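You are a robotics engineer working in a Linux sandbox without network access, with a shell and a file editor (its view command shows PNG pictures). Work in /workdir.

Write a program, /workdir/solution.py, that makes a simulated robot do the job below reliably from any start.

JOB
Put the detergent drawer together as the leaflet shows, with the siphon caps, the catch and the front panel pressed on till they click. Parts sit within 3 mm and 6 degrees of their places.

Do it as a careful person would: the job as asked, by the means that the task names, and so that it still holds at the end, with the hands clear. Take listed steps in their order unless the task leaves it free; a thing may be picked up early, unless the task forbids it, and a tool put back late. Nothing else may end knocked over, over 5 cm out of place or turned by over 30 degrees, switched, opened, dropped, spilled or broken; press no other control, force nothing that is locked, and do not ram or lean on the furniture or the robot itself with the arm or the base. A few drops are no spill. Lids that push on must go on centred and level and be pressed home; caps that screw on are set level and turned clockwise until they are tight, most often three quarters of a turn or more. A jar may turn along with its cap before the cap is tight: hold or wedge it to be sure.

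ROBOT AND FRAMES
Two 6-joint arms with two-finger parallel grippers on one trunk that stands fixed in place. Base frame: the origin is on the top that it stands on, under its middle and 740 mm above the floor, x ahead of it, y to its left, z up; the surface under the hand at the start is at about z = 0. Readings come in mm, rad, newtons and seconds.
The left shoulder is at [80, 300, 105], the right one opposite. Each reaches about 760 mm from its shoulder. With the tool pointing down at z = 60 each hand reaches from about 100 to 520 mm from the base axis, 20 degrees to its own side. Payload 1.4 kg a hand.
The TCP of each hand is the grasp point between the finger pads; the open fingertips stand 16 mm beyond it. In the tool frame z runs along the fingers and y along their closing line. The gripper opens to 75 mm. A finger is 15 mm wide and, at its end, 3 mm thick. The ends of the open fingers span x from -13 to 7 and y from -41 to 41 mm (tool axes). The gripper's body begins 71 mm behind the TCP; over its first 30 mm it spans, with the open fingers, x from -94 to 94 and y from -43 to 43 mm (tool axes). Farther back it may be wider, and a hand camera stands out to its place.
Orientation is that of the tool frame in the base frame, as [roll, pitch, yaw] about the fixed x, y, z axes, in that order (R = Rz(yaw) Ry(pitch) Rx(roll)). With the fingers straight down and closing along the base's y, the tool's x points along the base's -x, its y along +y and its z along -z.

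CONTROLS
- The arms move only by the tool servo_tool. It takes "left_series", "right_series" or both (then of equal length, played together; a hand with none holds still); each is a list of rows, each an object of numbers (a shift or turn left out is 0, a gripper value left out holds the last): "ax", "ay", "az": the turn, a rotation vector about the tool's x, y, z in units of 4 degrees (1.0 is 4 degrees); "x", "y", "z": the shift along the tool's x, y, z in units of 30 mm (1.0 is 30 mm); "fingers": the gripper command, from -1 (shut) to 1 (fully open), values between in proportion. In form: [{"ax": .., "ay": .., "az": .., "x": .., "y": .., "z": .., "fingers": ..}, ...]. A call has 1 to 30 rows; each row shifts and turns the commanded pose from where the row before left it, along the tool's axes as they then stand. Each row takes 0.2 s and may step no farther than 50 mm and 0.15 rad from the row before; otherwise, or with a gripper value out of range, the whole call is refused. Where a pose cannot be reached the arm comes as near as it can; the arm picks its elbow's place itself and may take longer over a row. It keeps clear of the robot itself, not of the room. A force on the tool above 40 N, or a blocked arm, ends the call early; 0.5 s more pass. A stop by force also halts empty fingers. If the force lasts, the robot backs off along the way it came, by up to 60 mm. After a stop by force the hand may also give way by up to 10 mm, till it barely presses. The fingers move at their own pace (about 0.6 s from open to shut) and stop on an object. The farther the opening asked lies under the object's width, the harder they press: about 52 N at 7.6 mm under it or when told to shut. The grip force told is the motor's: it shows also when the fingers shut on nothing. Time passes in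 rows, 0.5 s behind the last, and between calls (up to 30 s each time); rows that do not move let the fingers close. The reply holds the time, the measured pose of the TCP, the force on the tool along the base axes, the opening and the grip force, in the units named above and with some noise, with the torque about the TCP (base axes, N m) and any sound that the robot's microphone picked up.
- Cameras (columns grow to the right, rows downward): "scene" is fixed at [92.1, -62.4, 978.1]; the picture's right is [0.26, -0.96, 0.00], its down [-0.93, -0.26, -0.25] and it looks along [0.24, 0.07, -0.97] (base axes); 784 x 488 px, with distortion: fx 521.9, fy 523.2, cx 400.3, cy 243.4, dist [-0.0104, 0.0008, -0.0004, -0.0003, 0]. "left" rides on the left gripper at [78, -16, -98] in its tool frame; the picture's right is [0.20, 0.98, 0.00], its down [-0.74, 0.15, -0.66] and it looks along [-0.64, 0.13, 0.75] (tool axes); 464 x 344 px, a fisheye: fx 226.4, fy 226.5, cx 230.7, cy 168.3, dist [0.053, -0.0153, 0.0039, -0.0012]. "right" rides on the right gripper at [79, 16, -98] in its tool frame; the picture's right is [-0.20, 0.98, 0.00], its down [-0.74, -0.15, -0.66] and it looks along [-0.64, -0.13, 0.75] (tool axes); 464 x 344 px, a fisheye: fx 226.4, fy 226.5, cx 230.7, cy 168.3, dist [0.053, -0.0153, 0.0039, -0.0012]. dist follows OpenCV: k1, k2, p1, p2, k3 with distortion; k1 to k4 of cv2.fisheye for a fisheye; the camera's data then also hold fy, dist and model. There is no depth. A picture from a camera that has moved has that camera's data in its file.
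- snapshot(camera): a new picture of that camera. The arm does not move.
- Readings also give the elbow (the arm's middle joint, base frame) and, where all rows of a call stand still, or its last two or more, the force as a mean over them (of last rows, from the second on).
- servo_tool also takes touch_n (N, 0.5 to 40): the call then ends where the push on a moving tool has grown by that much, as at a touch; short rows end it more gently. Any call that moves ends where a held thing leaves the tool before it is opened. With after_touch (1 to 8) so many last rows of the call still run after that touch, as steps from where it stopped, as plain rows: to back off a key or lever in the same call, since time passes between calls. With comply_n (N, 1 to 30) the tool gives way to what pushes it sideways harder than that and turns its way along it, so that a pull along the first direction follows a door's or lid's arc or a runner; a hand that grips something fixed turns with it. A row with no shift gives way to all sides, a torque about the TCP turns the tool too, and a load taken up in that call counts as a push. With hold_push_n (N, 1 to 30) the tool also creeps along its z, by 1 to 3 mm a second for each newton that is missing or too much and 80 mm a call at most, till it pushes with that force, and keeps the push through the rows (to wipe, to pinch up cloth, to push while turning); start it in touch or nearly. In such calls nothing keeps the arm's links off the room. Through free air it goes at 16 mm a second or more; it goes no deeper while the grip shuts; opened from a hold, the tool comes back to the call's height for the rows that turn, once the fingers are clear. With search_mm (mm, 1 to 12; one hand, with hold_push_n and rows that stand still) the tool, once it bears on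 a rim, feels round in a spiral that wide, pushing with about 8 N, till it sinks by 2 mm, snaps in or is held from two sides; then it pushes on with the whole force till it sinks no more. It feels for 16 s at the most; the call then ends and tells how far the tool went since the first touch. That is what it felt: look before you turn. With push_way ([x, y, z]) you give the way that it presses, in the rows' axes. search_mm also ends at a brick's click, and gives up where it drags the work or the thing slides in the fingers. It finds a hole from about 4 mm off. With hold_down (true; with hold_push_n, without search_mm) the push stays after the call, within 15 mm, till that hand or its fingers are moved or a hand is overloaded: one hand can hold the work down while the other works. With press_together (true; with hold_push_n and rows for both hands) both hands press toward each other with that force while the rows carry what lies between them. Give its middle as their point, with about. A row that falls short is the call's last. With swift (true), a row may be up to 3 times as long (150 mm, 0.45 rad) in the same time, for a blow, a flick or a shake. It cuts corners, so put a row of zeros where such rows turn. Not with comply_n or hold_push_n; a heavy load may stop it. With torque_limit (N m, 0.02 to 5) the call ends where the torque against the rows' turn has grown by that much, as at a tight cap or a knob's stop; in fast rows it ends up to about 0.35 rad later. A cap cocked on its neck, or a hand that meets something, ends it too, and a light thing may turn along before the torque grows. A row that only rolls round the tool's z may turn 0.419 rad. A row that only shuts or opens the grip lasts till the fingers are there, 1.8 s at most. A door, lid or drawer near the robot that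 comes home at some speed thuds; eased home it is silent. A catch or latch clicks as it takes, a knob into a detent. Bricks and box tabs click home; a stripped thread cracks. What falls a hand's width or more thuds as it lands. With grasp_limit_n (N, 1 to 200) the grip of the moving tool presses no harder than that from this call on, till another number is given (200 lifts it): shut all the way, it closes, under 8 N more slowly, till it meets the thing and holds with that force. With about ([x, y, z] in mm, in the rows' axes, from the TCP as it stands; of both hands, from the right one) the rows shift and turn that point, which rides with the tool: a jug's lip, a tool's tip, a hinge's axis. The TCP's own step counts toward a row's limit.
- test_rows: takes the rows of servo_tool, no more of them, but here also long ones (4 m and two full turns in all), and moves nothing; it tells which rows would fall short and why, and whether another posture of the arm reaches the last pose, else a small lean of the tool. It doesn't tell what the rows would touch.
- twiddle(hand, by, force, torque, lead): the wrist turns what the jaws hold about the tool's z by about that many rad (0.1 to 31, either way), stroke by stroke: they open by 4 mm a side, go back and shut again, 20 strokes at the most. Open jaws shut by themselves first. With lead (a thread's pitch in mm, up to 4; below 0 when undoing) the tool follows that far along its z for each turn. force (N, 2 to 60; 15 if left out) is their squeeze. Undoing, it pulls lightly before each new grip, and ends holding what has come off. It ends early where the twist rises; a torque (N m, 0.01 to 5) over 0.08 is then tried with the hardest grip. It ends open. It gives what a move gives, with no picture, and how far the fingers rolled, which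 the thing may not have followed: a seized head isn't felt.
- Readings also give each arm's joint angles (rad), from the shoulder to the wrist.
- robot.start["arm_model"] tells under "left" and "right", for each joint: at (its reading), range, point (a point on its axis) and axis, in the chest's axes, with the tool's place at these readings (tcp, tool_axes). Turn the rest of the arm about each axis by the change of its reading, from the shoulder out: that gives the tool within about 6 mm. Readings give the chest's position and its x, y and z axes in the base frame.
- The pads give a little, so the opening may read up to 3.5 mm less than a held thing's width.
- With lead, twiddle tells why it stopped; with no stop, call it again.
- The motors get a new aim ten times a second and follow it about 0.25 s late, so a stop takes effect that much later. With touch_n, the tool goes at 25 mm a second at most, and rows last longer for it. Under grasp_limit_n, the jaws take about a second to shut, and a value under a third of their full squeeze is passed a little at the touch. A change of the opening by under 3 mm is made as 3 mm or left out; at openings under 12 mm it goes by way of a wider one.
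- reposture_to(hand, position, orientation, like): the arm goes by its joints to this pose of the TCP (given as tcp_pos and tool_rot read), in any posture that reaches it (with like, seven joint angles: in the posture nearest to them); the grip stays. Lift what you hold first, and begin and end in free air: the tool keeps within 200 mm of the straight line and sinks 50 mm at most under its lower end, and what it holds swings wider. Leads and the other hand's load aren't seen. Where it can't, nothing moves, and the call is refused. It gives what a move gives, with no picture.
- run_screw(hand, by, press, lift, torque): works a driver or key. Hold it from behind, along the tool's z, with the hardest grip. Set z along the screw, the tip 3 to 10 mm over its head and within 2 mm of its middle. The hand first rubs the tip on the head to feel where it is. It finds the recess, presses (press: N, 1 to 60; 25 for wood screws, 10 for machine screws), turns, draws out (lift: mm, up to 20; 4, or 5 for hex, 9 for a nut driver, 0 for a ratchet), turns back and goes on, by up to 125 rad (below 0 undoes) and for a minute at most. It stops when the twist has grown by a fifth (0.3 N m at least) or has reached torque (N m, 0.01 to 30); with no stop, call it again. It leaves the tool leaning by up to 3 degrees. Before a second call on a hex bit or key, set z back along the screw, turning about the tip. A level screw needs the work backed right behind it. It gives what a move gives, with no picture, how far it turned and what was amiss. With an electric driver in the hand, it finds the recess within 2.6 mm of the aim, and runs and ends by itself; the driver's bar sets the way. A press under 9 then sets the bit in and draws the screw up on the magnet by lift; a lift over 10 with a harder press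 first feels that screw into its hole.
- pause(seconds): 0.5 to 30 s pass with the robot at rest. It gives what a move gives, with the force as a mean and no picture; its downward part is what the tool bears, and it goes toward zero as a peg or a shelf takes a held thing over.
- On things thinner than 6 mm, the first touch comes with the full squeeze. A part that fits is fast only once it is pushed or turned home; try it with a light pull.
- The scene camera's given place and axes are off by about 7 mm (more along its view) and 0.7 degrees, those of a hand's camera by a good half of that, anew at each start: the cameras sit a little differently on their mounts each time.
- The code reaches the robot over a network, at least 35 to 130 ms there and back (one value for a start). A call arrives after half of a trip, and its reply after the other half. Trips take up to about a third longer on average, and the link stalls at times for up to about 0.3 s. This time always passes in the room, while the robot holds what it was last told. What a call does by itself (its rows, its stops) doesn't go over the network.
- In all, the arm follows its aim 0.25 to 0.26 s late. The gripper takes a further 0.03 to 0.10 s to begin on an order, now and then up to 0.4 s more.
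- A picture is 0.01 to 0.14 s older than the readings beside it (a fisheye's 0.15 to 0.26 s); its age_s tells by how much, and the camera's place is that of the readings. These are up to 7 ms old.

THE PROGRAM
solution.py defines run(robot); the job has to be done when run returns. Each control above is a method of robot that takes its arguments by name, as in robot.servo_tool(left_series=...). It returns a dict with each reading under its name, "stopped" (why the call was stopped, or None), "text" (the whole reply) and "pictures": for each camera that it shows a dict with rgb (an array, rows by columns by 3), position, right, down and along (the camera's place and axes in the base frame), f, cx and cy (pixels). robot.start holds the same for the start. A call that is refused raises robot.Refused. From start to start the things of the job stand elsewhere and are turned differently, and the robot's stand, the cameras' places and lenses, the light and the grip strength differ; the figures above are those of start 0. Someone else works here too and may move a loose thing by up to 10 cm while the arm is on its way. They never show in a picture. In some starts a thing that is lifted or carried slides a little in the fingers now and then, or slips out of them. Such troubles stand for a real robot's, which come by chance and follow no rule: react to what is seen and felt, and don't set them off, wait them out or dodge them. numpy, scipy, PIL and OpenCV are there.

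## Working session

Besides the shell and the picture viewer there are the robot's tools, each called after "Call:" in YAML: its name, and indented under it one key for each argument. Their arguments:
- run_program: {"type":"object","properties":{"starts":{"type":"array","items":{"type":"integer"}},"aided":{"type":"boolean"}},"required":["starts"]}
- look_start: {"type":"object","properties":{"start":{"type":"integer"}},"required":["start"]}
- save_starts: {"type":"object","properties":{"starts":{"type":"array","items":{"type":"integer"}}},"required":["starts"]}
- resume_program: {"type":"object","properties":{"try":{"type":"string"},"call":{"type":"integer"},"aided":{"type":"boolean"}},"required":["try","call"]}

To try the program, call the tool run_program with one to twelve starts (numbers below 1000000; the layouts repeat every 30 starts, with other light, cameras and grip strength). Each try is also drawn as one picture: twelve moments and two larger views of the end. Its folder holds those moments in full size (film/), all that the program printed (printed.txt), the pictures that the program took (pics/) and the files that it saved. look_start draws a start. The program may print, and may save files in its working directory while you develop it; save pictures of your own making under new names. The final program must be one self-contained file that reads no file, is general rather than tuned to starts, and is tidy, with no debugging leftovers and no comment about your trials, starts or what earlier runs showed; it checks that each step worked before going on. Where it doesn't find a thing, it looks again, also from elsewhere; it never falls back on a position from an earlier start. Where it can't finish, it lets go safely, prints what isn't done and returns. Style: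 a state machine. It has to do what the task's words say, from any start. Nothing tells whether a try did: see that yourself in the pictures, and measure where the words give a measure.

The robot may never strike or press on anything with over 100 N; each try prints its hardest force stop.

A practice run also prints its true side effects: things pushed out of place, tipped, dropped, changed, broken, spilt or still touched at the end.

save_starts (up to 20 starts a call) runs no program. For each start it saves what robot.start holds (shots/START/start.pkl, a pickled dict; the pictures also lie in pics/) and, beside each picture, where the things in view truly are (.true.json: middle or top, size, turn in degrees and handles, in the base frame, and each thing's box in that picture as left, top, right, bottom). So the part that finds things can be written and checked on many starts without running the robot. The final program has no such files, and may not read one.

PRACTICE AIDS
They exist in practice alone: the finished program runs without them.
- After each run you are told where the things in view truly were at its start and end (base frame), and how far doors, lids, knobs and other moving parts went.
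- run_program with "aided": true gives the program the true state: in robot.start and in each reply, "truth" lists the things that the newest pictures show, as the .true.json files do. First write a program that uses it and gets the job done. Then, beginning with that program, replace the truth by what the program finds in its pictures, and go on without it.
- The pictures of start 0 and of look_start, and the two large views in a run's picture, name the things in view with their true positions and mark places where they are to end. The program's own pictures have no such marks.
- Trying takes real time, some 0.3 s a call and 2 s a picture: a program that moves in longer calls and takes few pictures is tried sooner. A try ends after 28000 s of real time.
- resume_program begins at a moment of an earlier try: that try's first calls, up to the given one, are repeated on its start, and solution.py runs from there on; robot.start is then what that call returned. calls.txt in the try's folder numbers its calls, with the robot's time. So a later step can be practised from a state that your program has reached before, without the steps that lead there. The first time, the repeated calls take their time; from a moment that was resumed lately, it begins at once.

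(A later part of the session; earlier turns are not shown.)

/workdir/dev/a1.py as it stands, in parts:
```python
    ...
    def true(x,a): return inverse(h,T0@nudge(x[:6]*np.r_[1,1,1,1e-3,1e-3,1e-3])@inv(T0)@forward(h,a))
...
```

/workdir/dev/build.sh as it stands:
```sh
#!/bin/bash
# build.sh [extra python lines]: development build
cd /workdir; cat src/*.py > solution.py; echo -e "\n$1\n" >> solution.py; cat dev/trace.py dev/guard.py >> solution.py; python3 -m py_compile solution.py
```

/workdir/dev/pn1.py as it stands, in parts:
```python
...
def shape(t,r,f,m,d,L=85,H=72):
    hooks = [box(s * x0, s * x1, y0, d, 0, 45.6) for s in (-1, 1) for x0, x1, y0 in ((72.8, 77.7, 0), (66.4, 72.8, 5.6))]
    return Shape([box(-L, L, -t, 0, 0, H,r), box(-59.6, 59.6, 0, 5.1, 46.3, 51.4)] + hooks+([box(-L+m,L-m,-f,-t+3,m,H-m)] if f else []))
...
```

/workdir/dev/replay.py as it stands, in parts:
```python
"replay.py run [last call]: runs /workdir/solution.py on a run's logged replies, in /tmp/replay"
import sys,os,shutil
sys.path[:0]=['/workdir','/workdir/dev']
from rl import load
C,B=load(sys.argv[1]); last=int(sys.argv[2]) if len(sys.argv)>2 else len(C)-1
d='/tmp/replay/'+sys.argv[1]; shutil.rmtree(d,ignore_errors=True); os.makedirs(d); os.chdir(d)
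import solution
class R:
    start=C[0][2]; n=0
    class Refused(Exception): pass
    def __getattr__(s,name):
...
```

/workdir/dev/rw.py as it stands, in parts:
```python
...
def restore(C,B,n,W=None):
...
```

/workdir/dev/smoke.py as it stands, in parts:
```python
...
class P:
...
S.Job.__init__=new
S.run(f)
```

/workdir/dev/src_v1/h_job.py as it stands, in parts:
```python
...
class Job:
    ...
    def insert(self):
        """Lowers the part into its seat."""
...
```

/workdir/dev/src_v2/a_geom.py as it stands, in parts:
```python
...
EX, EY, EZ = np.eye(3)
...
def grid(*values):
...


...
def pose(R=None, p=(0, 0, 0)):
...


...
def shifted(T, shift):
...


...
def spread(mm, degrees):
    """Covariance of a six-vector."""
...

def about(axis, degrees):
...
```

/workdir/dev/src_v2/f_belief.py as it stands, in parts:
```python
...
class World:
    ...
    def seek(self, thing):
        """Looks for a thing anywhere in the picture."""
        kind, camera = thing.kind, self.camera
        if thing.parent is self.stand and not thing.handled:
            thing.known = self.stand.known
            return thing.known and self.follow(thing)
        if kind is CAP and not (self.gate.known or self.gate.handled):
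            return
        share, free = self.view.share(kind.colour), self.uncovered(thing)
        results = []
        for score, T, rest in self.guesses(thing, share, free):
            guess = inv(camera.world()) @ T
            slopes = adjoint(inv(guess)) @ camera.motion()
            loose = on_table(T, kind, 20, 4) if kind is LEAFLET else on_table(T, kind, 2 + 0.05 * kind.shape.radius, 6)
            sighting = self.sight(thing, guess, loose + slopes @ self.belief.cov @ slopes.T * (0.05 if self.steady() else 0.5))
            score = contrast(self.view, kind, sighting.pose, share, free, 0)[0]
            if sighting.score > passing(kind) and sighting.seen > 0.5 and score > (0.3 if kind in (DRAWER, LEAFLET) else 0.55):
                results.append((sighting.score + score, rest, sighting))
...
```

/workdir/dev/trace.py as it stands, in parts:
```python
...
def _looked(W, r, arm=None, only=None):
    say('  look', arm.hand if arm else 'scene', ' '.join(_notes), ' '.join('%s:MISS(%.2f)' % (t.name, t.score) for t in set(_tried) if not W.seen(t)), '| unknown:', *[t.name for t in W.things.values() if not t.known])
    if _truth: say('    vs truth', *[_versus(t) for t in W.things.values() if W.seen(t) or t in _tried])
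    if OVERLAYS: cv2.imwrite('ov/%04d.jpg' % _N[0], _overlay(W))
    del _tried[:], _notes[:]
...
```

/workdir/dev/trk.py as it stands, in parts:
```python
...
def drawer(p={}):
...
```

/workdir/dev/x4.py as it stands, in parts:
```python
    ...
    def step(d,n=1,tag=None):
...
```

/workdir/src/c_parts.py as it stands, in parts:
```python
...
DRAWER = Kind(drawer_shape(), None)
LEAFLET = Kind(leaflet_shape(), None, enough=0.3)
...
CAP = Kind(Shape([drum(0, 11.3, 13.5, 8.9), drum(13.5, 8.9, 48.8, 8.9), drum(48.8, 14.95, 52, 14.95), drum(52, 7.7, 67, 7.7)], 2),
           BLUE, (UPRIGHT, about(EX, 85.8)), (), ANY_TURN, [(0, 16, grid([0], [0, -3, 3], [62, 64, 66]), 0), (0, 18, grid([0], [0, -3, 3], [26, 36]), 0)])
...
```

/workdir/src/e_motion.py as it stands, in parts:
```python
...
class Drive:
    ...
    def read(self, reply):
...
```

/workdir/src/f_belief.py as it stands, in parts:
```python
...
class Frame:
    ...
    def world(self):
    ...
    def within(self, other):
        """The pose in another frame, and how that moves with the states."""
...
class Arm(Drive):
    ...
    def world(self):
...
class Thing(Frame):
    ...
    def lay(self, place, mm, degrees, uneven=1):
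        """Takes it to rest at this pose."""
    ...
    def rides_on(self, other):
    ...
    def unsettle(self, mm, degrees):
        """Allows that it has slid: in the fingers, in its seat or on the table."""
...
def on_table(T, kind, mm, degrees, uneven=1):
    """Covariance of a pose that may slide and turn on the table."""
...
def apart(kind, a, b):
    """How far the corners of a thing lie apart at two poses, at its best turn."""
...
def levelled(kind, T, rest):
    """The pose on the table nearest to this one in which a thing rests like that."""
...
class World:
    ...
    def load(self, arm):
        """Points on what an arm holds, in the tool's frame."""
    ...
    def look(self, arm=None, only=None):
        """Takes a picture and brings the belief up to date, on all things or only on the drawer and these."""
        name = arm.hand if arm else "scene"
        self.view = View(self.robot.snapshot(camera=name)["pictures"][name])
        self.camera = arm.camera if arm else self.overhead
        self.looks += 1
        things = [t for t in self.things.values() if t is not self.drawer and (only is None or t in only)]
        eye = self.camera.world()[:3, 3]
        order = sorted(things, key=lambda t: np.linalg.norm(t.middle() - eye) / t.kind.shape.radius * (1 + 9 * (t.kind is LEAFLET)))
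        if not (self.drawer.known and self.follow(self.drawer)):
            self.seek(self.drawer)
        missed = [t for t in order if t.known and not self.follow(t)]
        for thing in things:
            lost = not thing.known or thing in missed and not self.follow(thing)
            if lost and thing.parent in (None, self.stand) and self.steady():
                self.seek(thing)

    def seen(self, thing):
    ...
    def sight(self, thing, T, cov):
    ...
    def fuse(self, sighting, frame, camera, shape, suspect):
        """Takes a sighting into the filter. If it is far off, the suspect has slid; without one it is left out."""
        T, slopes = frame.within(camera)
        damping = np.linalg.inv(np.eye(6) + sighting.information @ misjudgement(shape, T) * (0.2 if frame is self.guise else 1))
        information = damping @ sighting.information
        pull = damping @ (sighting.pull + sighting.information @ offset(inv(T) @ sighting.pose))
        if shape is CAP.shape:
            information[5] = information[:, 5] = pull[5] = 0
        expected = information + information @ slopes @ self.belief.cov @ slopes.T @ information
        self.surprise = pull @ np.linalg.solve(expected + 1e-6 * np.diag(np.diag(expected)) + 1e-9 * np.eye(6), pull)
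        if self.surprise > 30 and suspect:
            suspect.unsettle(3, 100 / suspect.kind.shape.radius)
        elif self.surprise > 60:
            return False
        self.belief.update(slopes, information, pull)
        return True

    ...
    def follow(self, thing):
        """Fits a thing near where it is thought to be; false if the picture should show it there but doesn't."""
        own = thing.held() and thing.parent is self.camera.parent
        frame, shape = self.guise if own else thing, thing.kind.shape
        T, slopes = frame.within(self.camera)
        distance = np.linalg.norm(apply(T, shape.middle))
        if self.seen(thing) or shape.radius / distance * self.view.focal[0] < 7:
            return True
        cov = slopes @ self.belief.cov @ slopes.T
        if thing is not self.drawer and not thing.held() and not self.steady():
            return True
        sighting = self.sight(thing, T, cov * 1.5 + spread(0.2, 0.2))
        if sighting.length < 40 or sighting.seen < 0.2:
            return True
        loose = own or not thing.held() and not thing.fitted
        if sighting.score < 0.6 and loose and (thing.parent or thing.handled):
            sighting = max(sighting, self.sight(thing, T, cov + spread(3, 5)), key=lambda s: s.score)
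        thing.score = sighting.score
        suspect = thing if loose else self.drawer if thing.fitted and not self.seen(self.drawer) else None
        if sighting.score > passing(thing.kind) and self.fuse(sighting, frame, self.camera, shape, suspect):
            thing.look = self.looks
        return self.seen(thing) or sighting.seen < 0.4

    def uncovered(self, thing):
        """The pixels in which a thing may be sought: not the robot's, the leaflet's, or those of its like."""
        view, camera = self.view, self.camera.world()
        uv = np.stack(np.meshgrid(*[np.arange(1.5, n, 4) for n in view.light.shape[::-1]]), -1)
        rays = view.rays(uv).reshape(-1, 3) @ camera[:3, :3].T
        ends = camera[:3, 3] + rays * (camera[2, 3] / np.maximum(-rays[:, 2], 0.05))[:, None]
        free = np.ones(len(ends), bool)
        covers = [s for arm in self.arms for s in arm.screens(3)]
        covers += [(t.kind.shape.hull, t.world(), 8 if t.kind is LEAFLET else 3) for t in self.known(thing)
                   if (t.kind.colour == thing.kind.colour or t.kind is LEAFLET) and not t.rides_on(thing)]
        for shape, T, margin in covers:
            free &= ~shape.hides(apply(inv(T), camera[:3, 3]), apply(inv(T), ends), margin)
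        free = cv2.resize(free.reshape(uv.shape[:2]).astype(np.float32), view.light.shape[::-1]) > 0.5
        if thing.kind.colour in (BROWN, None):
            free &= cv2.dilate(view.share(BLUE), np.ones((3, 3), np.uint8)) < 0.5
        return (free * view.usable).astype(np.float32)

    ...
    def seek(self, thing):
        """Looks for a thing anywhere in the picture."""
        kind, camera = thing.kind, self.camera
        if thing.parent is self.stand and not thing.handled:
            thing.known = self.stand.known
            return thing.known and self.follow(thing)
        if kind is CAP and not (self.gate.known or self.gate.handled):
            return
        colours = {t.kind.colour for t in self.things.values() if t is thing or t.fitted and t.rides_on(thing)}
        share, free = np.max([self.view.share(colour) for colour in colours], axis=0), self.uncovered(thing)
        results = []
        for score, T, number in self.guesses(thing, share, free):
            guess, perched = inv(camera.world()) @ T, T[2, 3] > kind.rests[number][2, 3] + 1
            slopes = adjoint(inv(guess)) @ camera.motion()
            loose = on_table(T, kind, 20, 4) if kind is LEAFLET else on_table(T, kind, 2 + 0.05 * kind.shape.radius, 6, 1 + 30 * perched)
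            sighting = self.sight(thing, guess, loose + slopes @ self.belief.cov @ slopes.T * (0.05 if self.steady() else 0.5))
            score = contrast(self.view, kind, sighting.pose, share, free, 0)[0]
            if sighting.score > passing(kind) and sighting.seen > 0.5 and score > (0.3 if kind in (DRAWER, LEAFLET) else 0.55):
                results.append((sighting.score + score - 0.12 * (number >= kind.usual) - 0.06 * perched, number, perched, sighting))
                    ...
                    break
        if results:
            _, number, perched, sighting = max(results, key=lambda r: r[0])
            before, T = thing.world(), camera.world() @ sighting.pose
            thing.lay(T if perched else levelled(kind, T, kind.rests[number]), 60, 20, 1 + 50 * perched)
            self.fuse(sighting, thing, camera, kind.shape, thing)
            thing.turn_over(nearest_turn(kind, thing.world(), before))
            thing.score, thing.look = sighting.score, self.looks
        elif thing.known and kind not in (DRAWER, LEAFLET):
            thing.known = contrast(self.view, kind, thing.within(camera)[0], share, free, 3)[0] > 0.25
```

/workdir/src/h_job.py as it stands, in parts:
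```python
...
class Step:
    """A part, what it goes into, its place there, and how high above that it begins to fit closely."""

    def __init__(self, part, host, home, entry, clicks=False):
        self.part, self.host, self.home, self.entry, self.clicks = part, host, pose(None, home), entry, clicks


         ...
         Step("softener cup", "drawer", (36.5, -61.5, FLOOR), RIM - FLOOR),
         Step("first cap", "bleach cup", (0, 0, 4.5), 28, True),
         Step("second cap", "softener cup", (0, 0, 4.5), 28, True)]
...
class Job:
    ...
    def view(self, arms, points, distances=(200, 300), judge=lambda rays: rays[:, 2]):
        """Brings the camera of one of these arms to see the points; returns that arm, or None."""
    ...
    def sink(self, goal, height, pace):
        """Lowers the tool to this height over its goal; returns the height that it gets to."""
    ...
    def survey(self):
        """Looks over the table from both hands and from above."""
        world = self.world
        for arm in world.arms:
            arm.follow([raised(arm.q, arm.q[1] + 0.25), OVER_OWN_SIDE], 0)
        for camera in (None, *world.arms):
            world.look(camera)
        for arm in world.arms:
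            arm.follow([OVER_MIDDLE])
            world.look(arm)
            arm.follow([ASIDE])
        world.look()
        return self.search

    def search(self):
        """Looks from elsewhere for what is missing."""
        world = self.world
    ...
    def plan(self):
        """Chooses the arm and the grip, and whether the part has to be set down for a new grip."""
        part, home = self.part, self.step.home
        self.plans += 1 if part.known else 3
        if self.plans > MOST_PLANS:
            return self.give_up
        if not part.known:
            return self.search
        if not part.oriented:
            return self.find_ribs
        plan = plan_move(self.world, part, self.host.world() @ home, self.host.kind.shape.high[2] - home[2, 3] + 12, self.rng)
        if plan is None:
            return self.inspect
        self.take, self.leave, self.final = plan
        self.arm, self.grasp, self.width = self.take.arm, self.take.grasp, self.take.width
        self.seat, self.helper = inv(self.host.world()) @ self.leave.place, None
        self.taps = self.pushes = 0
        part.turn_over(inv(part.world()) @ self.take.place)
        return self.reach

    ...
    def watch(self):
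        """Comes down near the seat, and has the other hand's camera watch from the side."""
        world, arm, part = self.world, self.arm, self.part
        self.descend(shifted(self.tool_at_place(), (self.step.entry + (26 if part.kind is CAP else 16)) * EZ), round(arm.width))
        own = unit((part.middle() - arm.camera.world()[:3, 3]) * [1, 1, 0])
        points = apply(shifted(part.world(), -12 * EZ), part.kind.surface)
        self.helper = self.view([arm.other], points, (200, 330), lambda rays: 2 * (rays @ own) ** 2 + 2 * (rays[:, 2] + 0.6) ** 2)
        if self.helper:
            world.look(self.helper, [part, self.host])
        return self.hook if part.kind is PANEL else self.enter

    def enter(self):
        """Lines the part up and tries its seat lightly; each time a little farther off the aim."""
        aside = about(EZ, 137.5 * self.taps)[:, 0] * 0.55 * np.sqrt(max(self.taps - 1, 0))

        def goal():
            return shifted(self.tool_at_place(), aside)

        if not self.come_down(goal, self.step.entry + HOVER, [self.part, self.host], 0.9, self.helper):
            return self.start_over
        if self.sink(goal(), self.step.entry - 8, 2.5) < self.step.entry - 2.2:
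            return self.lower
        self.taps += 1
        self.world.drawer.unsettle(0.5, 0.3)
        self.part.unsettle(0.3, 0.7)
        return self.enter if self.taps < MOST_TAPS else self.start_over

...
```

```bash
cd /workdir; grep -c "drawer:MISS" runs/017_*/trace.txt | tr '\n' ' ' | sed 's/runs.017_start//g; s/.trace.txt//g'; cat runs/017_*/trace.txt | grep -o "look [a-z]* drawer:[01]\.[0-9]" | awk '{print $3}' | sort | uniq -c; python3 - <<'E'
def sub(path, old, new, n=1):
    s=open(path).read(); assert s.count(old)==n, (path, old, s.count(old)); open(path,'w').write(s.replace(old,new))
p='src/f_belief.py'
sub(p,"""        colours = {t.kind.colour for t in self.things.values() if t is thing or t.fitted and t.rides_on(thing)}
        share, free = np.max([self.view.share(colour) for colour in colours], axis=0), self.uncovered(thing)
""","        share, free = self.view.share(kind.colour), self.uncovered(thing)\n")
sub(p,'''        if not (self.drawer.known and self.follow(self.drawer)):
            self.seek(self.drawer)
''','''        if not self.drawer.known:
            self.seek(self.drawer)
        elif not self.follow(self.drawer):
            self.trail(self.drawer)
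''')
sub(p,'''        if sighting.score < 0.6 and loose and (thing.parent or thing.handled):
            sighting = max(sighting, self.sight(thing, T, cov + spread(3, 5)), key=lambda s: s.score)
''','''        if sighting.score < 0.6 and loose and (thing.parent or thing.handled):
            sighting = max(sighting, self.sight(thing, T, cov + spread(3, 5)), key=lambda s: s.score)
        elif sighting.score < 0.65 and thing is self.drawer:
            wider = self.sight(thing, T, cov + on_table(thing.world(), DRAWER, 10, 3))
            sighting = wider if wider.score > sighting.score + 0.1 else sighting
''')
sub(p,"self.drawer if thing.fitted and not self.seen(self.drawer) else None","self.drawer if thing.fitted and sighting.score > 0.7 else None")
sub(p,'''            suspect.unsettle(3, 100 / suspect.kind.shape.radius)
''','''            mm = max(3, np.linalg.norm(sighting.pose[:3, 3] - T[:3, 3]))
            suspect.unsettle(mm, 100 / suspect.kind.shape.radius)
''')
sub(p,'''    def uncovered(self, thing):''','''    def trail(self, thing):
        """Looks for a thing by its edges alone, farther and farther round the place where it was."""
        T, slopes = thing.within(self.camera)
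        cov = slopes @ self.belief.cov @ slopes.T + on_table(thing.world(), thing.kind, 10, 3)
        best = None
        for shift in sorted(grid(range(-100, 101, 25), range(-100, 101, 25), [0]), key=np.linalg.norm)[1:61]:
            sighting = self.sight(thing, T @ pose(None, shift), cov)
            if sighting.seen > 0.3 and sighting.score > (best.score if best else max(0.55, thing.score + 0.2)):
                best = sighting
                if best.score > 0.7:
                    break
        if best:
            thing.lay(levelled(thing.kind, self.camera.world() @ best.pose, thing.kind.rests[0]), 60, 20)
            self.fuse(best, thing, self.camera, thing.kind.shape, thing)
            thing.score, thing.look = best.score, self.looks

    def uncovered(self, thing):''')
sub(p,"        elif thing.known and kind not in (DRAWER, LEAFLET):","        elif thing.known and kind is not LEAFLET:")
p='src/h_job.py'
sub(p,'''    """A part, what it goes into, its place there, and how high above that it begins to fit closely."""

    def __init__(self, part, host, home, entry, clicks=False):
        self.part, self.host, self.home, self.entry, self.clicks = part, host, pose(None, home), entry, clicks
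''','''    """A part, what it goes into, its place there, how high above that it first may bump, and over what way it may."""

    def __init__(self, part, host, home, entry, clicks=False, throat=0):
        self.part, self.host, self.home, self.clicks = part, host, pose(None, home), clicks
        self.entry, self.inside = entry, entry - throat
''')
sub(p,"(0, 0, 4.5), 28, True)","(0, 0, 4.5), 41.5, True, 13.5)",2)
sub(p,"(self.step.entry + (26 if part.kind is CAP else 16)) * EZ","(self.step.entry + 16) * EZ")
sub(p,"if self.sink(goal(), self.step.entry - 8, 2.5) < self.step.entry - 2.2:","if self.sink(goal(), self.step.inside - 8, 2.5) < self.step.inside - 2.2:")
E
cat > /tmp/d4.py <<'E'
import sys; sys.path.insert(0,'/workdir/dev')
from rw import *
rng=np.random.default_rng(0)
for run in sys.argv[1:]:
    C,B=load(run); ns=sorted(B); W=None
    car=[int(os.path.basename(f).split('_')[0]) for f in glob.glob('/workdir/runs/%s/jobs/*_watch.pkl'%run)]
    for n in [ns[-1]]+sorted(car)[-5::2]:
        out=[]
        for d in (0,12,25,70):
            W,arm,only=restore(C,B,n,W); true=W.drawer.world(); a=rng.uniform(0,7)
            W.drawer.pose=pose(about(EZ,d/20),[0,0,0])@shifted(true,-true[:3,3]); W.drawer.pose[:3,3]=true[:3,3]+[d*np.cos(a),d*np.sin(a),0]
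            t0=time.time(); W.look(arm,[]); out.append('%d:%s %.1f (%.2f) %.0fs'%(d,'Y' if W.seen(W.drawer) else 'n',apart(DRAWER,true,W.drawer.world()),W.drawer.score,time.time()-t0))
        print(run,n,arm and arm.hand,*out,sep='  ',flush=True)
E
(python3 /tmp/d4.py 017_start129 017_start124 > /tmp/f1.txt 2>&1 & python3 /tmp/d4.py 017_start120 017_start125 > /tmp/f2.txt 2>&1; wait); cat /tmp/f1.txt /tmp/f2.txt
```

```text
120:0 121:6 122:4 123:4 124:1 125:4 126:4 127:12 128:8 129:3 130:0 131:58      38 drawer:0.4
    198 drawer:0.5
    433 drawer:0.6
    675 drawer:0.7
    993 drawer:0.8
    473 drawer:0.9
017_start129  442  None  0:Y 0.5 (0.76) 0s  12:Y 0.8 (0.68) 0s  25:Y 1.5 (0.65) 1s  70:Y 1.4 (0.71) 2s
017_start129  281  left  0:Y 0.4 (0.89) 0s  12:Y 3.8 (0.88) 0s  25:Y 4.2 (0.81) 0s  70:Y 4.6 (0.84) 1s
017_start129  358  right  0:Y 0.8 (0.84) 0s  12:Y 3.1 (0.73) 0s  25:Y 2.5 (0.72) 0s  70:Y 3.4 (0.72) 1s
017_start129  415  right  0:Y 0.2 (0.75) 0s  12:Y 1.5 (0.69) 0s  25:Y 1.8 (0.70) 0s  70:Y 1.7 (0.70) 7s
017_start124  610  None  0:Y 0.2 (0.61) 1s  12:Y 3.6 (0.48) 0s  25:n 27.9 (0.78) 0s  70:n 74.6 (0.16) 0s
017_start124  393  left  0:Y 0.3 (0.80) 0s  12:Y 1.5 (0.85) 0s  25:Y 1.7 (0.83) 0s  70:Y 2.0 (0.79) 1s
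017_start124  479  right  0:Y 0.2 (0.80) 0s  12:Y 13.0 (0.69) 0s  25:Y 3.4 (0.69) 0s  70:Y 2.9 (0.72) 2s
017_start124  585  right  0:Y 0.3 (0.86) 0s  12:Y 2.9 (0.67) 0s  25:Y 3.5 (0.63) 0s  70:Y 2.4 (0.64) 6s
017_start120  487  None  0:Y 0.7 (0.50) 0s  12:n 13.3 (0.79) 0s  25:n 26.7 (0.79) 0s  70:n 76.0 (0.79) 0s
017_start120  265  left  0:Y 0.6 (0.87) 0s  12:Y 12.4 (0.66) 0s  25:Y 2.7 (0.87) 1s  70:Y 3.5 (0.87) 0s
017_start120  342  right  0:Y 0.4 (0.91) 0s  12:Y 12.7 (0.70) 0s  25:Y 1.3 (0.62) 0s  70:n 76.6 (0.41) 0s
017_start120  459  right  0:Y 0.9 (0.77) 0s  12:Y 2.8 (0.72) 0s  25:Y 2.9 (0.64) 0s  70:Y 1.7 (0.68) 6s
017_start125  506  None  0:Y 17.8 (0.75) 0s  12:Y 17.8 (0.74) 1s  25:Y 17.9 (0.73) 1s  70:Y 17.8 (0.75) 1s
017_start125  349  left  0:Y 0.1 (0.75) 0s  12:Y 2.7 (0.72) 0s  25:Y 3.0 (0.53) 0s  70:n 78.3 (0.22) 0s
017_start125  416  left  0:Y 0.7 (0.71) 0s  12:Y 3.1 (0.61) 0s  25:Y 3.4 (0.64) 0s  70:n 77.2 (0.07) 0s
017_start125  478  left  0:Y 1.2 (0.57) 0s  12:Y 14.1 (0.67) 0s  25:Y 14.0 (0.63) 0s  70:Y 14.5 (0.69) 5s
```

```bash
cd /workdir; python3 - <<'E'
def sub(path, old, new, n=1):
    s=open(path).read(); assert s.count(old)==n, (path, old, s.count(old)); open(path,'w').write(s.replace(old,new))
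p='src/f_belief.py'
sub(p,"elif sighting.score < 0.65 and thing is self.drawer:","elif sighting.score < 0.8 and thing is self.drawer:")
sub(p,"wider.score > sighting.score + 0.1 else","wider.score > sighting.score + 0.08 else")
sub(p,"return self.seen(thing) or sighting.seen < 0.4","return self.seen(thing) or sighting.seen < (0.3 if thing is self.drawer else 0.4)")
sub(p,"if sighting.seen > 0.3 and sighting.score > (best","if sighting.seen > 0.25 and sighting.score > (best")
E
(python3 /tmp/d4.py 017_start129 017_start124 > /tmp/f1.txt 2>&1 & python3 /tmp/d4.py 017_start120 017_start125 > /tmp/f2.txt 2>&1; wait); cat /tmp/f1.txt /tmp/f2.txt; sed -n '/def follow(self, thing)/,/def trail/p' src/f_belief.py
```

```text
017_start129  442  None  0:Y 0.5 (0.76) 0s  12:Y 0.8 (0.68) 0s  25:Y 1.5 (0.65) 0s  70:Y 1.4 (0.71) 1s
017_start129  281  left  0:Y 0.4 (0.89) 0s  12:Y 3.8 (0.88) 0s  25:Y 4.2 (0.81) 0s  70:Y 4.6 (0.84) 2s
017_start129  358  right  0:Y 0.8 (0.84) 0s  12:Y 3.1 (0.73) 0s  25:Y 2.5 (0.72) 0s  70:Y 3.4 (0.72) 2s
017_start129  415  right  0:Y 0.2 (0.75) 0s  12:Y 1.5 (0.69) 0s  25:Y 1.8 (0.70) 0s  70:Y 1.7 (0.70) 9s
017_start124  610  None  0:Y 0.2 (0.61) 0s  12:Y 3.6 (0.48) 0s  25:n 27.9 (0.78) 0s  70:n 74.6 (0.16) 0s
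017_start124  393  left  0:Y 0.3 (0.80) 0s  12:Y 1.5 (0.85) 0s  25:Y 1.7 (0.83) 0s  70:Y 2.0 (0.79) 1s
017_start124  479  right  0:Y 0.2 (0.80) 0s  12:Y 13.0 (0.69) 0s  25:Y 3.4 (0.69) 0s  70:Y 2.9 (0.72) 2s
017_start124  585  right  0:Y 0.3 (0.86) 0s  12:Y 2.9 (0.67) 0s  25:Y 3.5 (0.63) 0s  70:Y 2.4 (0.64) 5s
017_start120  487  None  0:Y 0.7 (0.50) 0s  12:n 13.3 (0.79) 0s  25:n 26.7 (0.79) 0s  70:n 76.0 (0.79) 0s
017_start120  265  left  0:Y 0.6 (0.87) 0s  12:Y 2.4 (0.88) 0s  25:Y 2.7 (0.87) 0s  70:Y 3.5 (0.87) 0s
017_start120  342  right  0:Y 0.4 (0.91) 0s  12:Y 12.7 (0.70) 0s  25:Y 1.3 (0.62) 0s  70:Y 2.7 (0.71) 4s
017_start120  459  right  0:Y 0.9 (0.77) 0s  12:Y 2.8 (0.72) 0s  25:Y 2.9 (0.64) 0s  70:Y 1.7 (0.68) 7s
017_start125  506  None  0:Y 17.8 (0.75) 0s  12:Y 17.8 (0.74) 1s  25:Y 17.9 (0.73) 0s  70:Y 17.8 (0.75) 1s
017_start125  349  left  0:Y 0.1 (0.75) 0s  12:Y 2.7 (0.72) 0s  25:Y 3.0 (0.53) 0s  70:n 78.3 (0.22) 0s
017_start125  416  left  0:Y 0.7 (0.71) 0s  12:Y 3.1 (0.61) 0s  25:Y 3.4 (0.64) 0s  70:Y 3.4 (0.63) 5s
017_start125  478  left  0:Y 14.2 (0.66) 0s  12:Y 14.1 (0.67) 0s  25:Y 14.0 (0.63) 0s  70:Y 14.5 (0.69) 5s
    def follow(self, thing):
        """Fits a thing near where it is thought to be; false if the picture should show it there but doesn't."""
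        own = thing.held() and thing.parent is self.camera.parent
        frame, shape = self.guise if own else thing, thing.kind.shape
        T, slopes = frame.within(self.camera)
        distance = np.linalg.norm(apply(T, shape.middle))
        if self.seen(thing) or shape.radius / distance * self.view.focal[0] < 7:
            return True
        cov = slopes @ self.belief.cov @ slopes.T
        if thing is not self.drawer and not thing.held() and not self.steady():
            return True
        sighting = self.sight(thing, T, cov * 1.5 + spread(0.2, 0.2))
        if sighting.length < 40 or sighting.seen < 0.2:
            return True
        loose = own or not thing.held() and not thing.fitted
        if sighting.score < 0.6 and loose and (thing.parent or thing.handled):
            sighting = max(sighting, self.sight(thing, T, cov + spread(3, 5)), key=lambda s: s.score)
        elif sighting.score < 0.8 and thing is self.drawer:
            wider = self.sight(thing, T, cov + on_table(thing.world(), DRAWER, 10, 3))
            sighting = wider if wider.score > sighting.score + 0.08 else sighting
        thing.score = sighting.score
        suspect = thing if loose else self.drawer if thing.fitted and sighting.score > 0.7 else None
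        if sighting.score > passing(thing.kind) and self.fuse(sighting, frame, self.camera, shape, suspect):
            thing.look = self.looks
        return self.seen(thing) or sighting.seen < (0.3 if thing is self.drawer else 0.4)

    def trail(self, thing):
```

```bash
cd /workdir; dev/build.sh "LIMIT=5400\nOVERLAYS=True"; cd dev; python3 smoke.py 7 2>&1 | tail -4; sed -i 's/if OVERLAYS: cv2/if OVERLAYS and hasattr(W, "view") and W.looks: cv2/' trace.py; cd ..; dev/build.sh "LIMIT=5400\nOVERLAYS=True"; cd dev;  timeout 200 python3 replay.py 017_start129 14 2>&1 | tail -5; cut -c1-220 /tmp/replay/017_start129/trace.txt | grep -v truth | head -24
```

```text
[210 0s] finish second cap cpu 18
[212 0s] plans/taps panel:3/1 catch:6/0 gate:1/0 basket:1/0 bleach:1/0 softener:1/0 first:1/0 second:1/0
[14 48s] plans/taps
ends at 15
[0 0s] survey  cpu 0
[1 6s]     servo l 28 rows [350.4, 341.7, 253.1] F [1.3, 1.5, 2.6] w 0.0 36.2 
[2 12s]     servo r 28 rows [348.8, -341.3, 252.5] F [0.8, -0.2, 2.3] w 0.0 39.3 
[3 12s]   look scene fingers:0.62/62%/x9 fingers:0.63/62%/x5 drawer:0.92/77%/x2 panel:0.75/94%/x0 softener:0.89/100%/x0 bleach:0.90/100%/x0 basket:0.85/73%/x1 catch:0.69/65%/x0 stand:0.80/75%/x0 gate:0.82/76%/x2 first:0.
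[4 12s]   look left drawer:0.89/100%/x6 panel:0.83/100%/x0 bleach:0.92/82%/x1 softener:0.92/100%/x1 basket:0.89/100%/x2 stand:0.85/85%/x2 second:0.76/100%/x3 gate:0.71/76%/x1 first:0.79/100%/x1 catch:0.85/56%/x1  | unkno
[5 12s]   look right drawer:0.85/100%/x2 panel:0.65/99%/x0 stand:0.81/48%/x1 gate:0.70/27%/x1 first:0.78/100%/x4 second:0.78/100%/x2 softener:0.79/100%/x1 bleach:0.74/100%/x1 basket:0.78/78%/x1 catch:0.97/100%/x0  | unkn
[6 28s]     servo l 15 rows [288.2, 27.9, 267.1] F [-4.0, 2.8, -5.6] w 0.0 36.2 
[7 28s]   look left drawer:0.94/94%/x4 panel:0.70/76%/x2 softener:0.80/80%/x1 basket:0.93/100%/x2 bleach:0.82/99%/x2 catch:0.83/44%/x0 leaflet:0.90/62%/x15  | unknown:
[8 33s]     servo l 15 rows [271.0, 445.1, 389.9] F [0.3, -1.9, -3.3] w 0.0 36.3 
[9 36s]     servo r 15 rows [288.8, -26.1, 264.9] F [-3.3, -3.1, -5.5] w 0.0 38.7 
[10 36s]   look right drawer:0.91/85%/x4 panel:0.73/94%/x2 softener:0.82/99%/x1 second:0.73/100%/x4 bleach:0.89/35%/x6 stand:0.84/61%/x3 first:0.77/100%/x1 gate:0.79/55%/x1 catch:0.83/100%/x0 leaflet:0.88/73%/x22  | unkn
[11 40s]     servo r 15 rows [267.3, -448.2, 391.3] F [1.8, 0.9, -0.9] w 0.0 39.0 
[12 40s]   look scene drawer:0.92/77%/x1 panel:0.74/94%/x0 softener:0.90/100%/x0 bleach:0.91/100%/x1 stand:0.80/76%/x0 basket:0.89/73%/x1 gate:0.78/78%/x0 second:0.64/84%/x2 first:0.74/100%/x1 leaflet:0.95/46%/x7 catch:0
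[12 40s] search  cpu 16
[12 40s] next_step  cpu 16
[12 40s] plan panel cpu 16
[12 40s] plan panel left w 11 pad [72. 10. 28.] +15 +15 [361. 153.  14.] [291. 125.  20.]
[12 40s] reach panel cpu 18
[13 48s]     servo l 24 rows [288.3, 147.4, 104.7] F [-0.3, 0.7, 1.8] w 74.9 0.2 
[14 48s]   look left drawer:0.85/24%/x5 panel:0.86/94%/x3 bleach:0.85/68%/x1 softener:0.93/100%/x1 leaflet:0.88/36%/x19  | unknown:
[14 48s] straddle panel cpu 19
[14 48s] plans/taps
```

```bash
cd /workdir; grep "plan catch [lr]\|find_ribs" /tmp/smoke/trace.txt | cut -c1-200
```

```text
[57 0s] find_ribs catch cpu 5
[58 0s] plan catch right w 30 pad [ 4.  0. 14.] +0 +0 [402. -60.  10.] [273.  -4.  10.]
[72 0s] find_ribs catch cpu 8
[73 0s] plan catch left w 30 pad [ 8.  0. 20.] -45 +45 [260.  -0.  10.] [300.   0.   0.]
[87 0s] find_ribs catch cpu 10
[88 0s] plan catch left w 30 pad [ 0.  0. 27.] +15 +15 [300.   0.  14.] final
```

```bash
cd /workdir; python3 - <<'E'
def sub(path, old, new, n=1):
    s=open(path).read(); assert s.count(old)==n, (path, old, s.count(old)); open(path,'w').write(s.replace(old,new))
p='src/h_job.py'
sub(p,'''        self.plans += 1 if part.known else 3
''','''        if part.known and not part.oriented:
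            return self.find_ribs
        self.plans += 1 if part.known else 3
''')
sub(p,'''            return self.search
        if not part.oriented:
            return self.find_ribs
''','''            return self.search
''')
E
dev/build.sh "LIMIT=5400\nOVERLAYS=True"; cd dev; sed -i 's/^S.run(f)/S.OVERLAYS=False\nS.run(f)/' smoke.py; python3 smoke.py 7 2>&1 | tail -2
```

```text
[210 0s] finish second cap cpu 18
[212 0s] plans/taps panel:3/1 catch:3/0 gate:1/0 basket:1/0 bleach:1/0 softener:1/0 first:1/0 second:1/0
```

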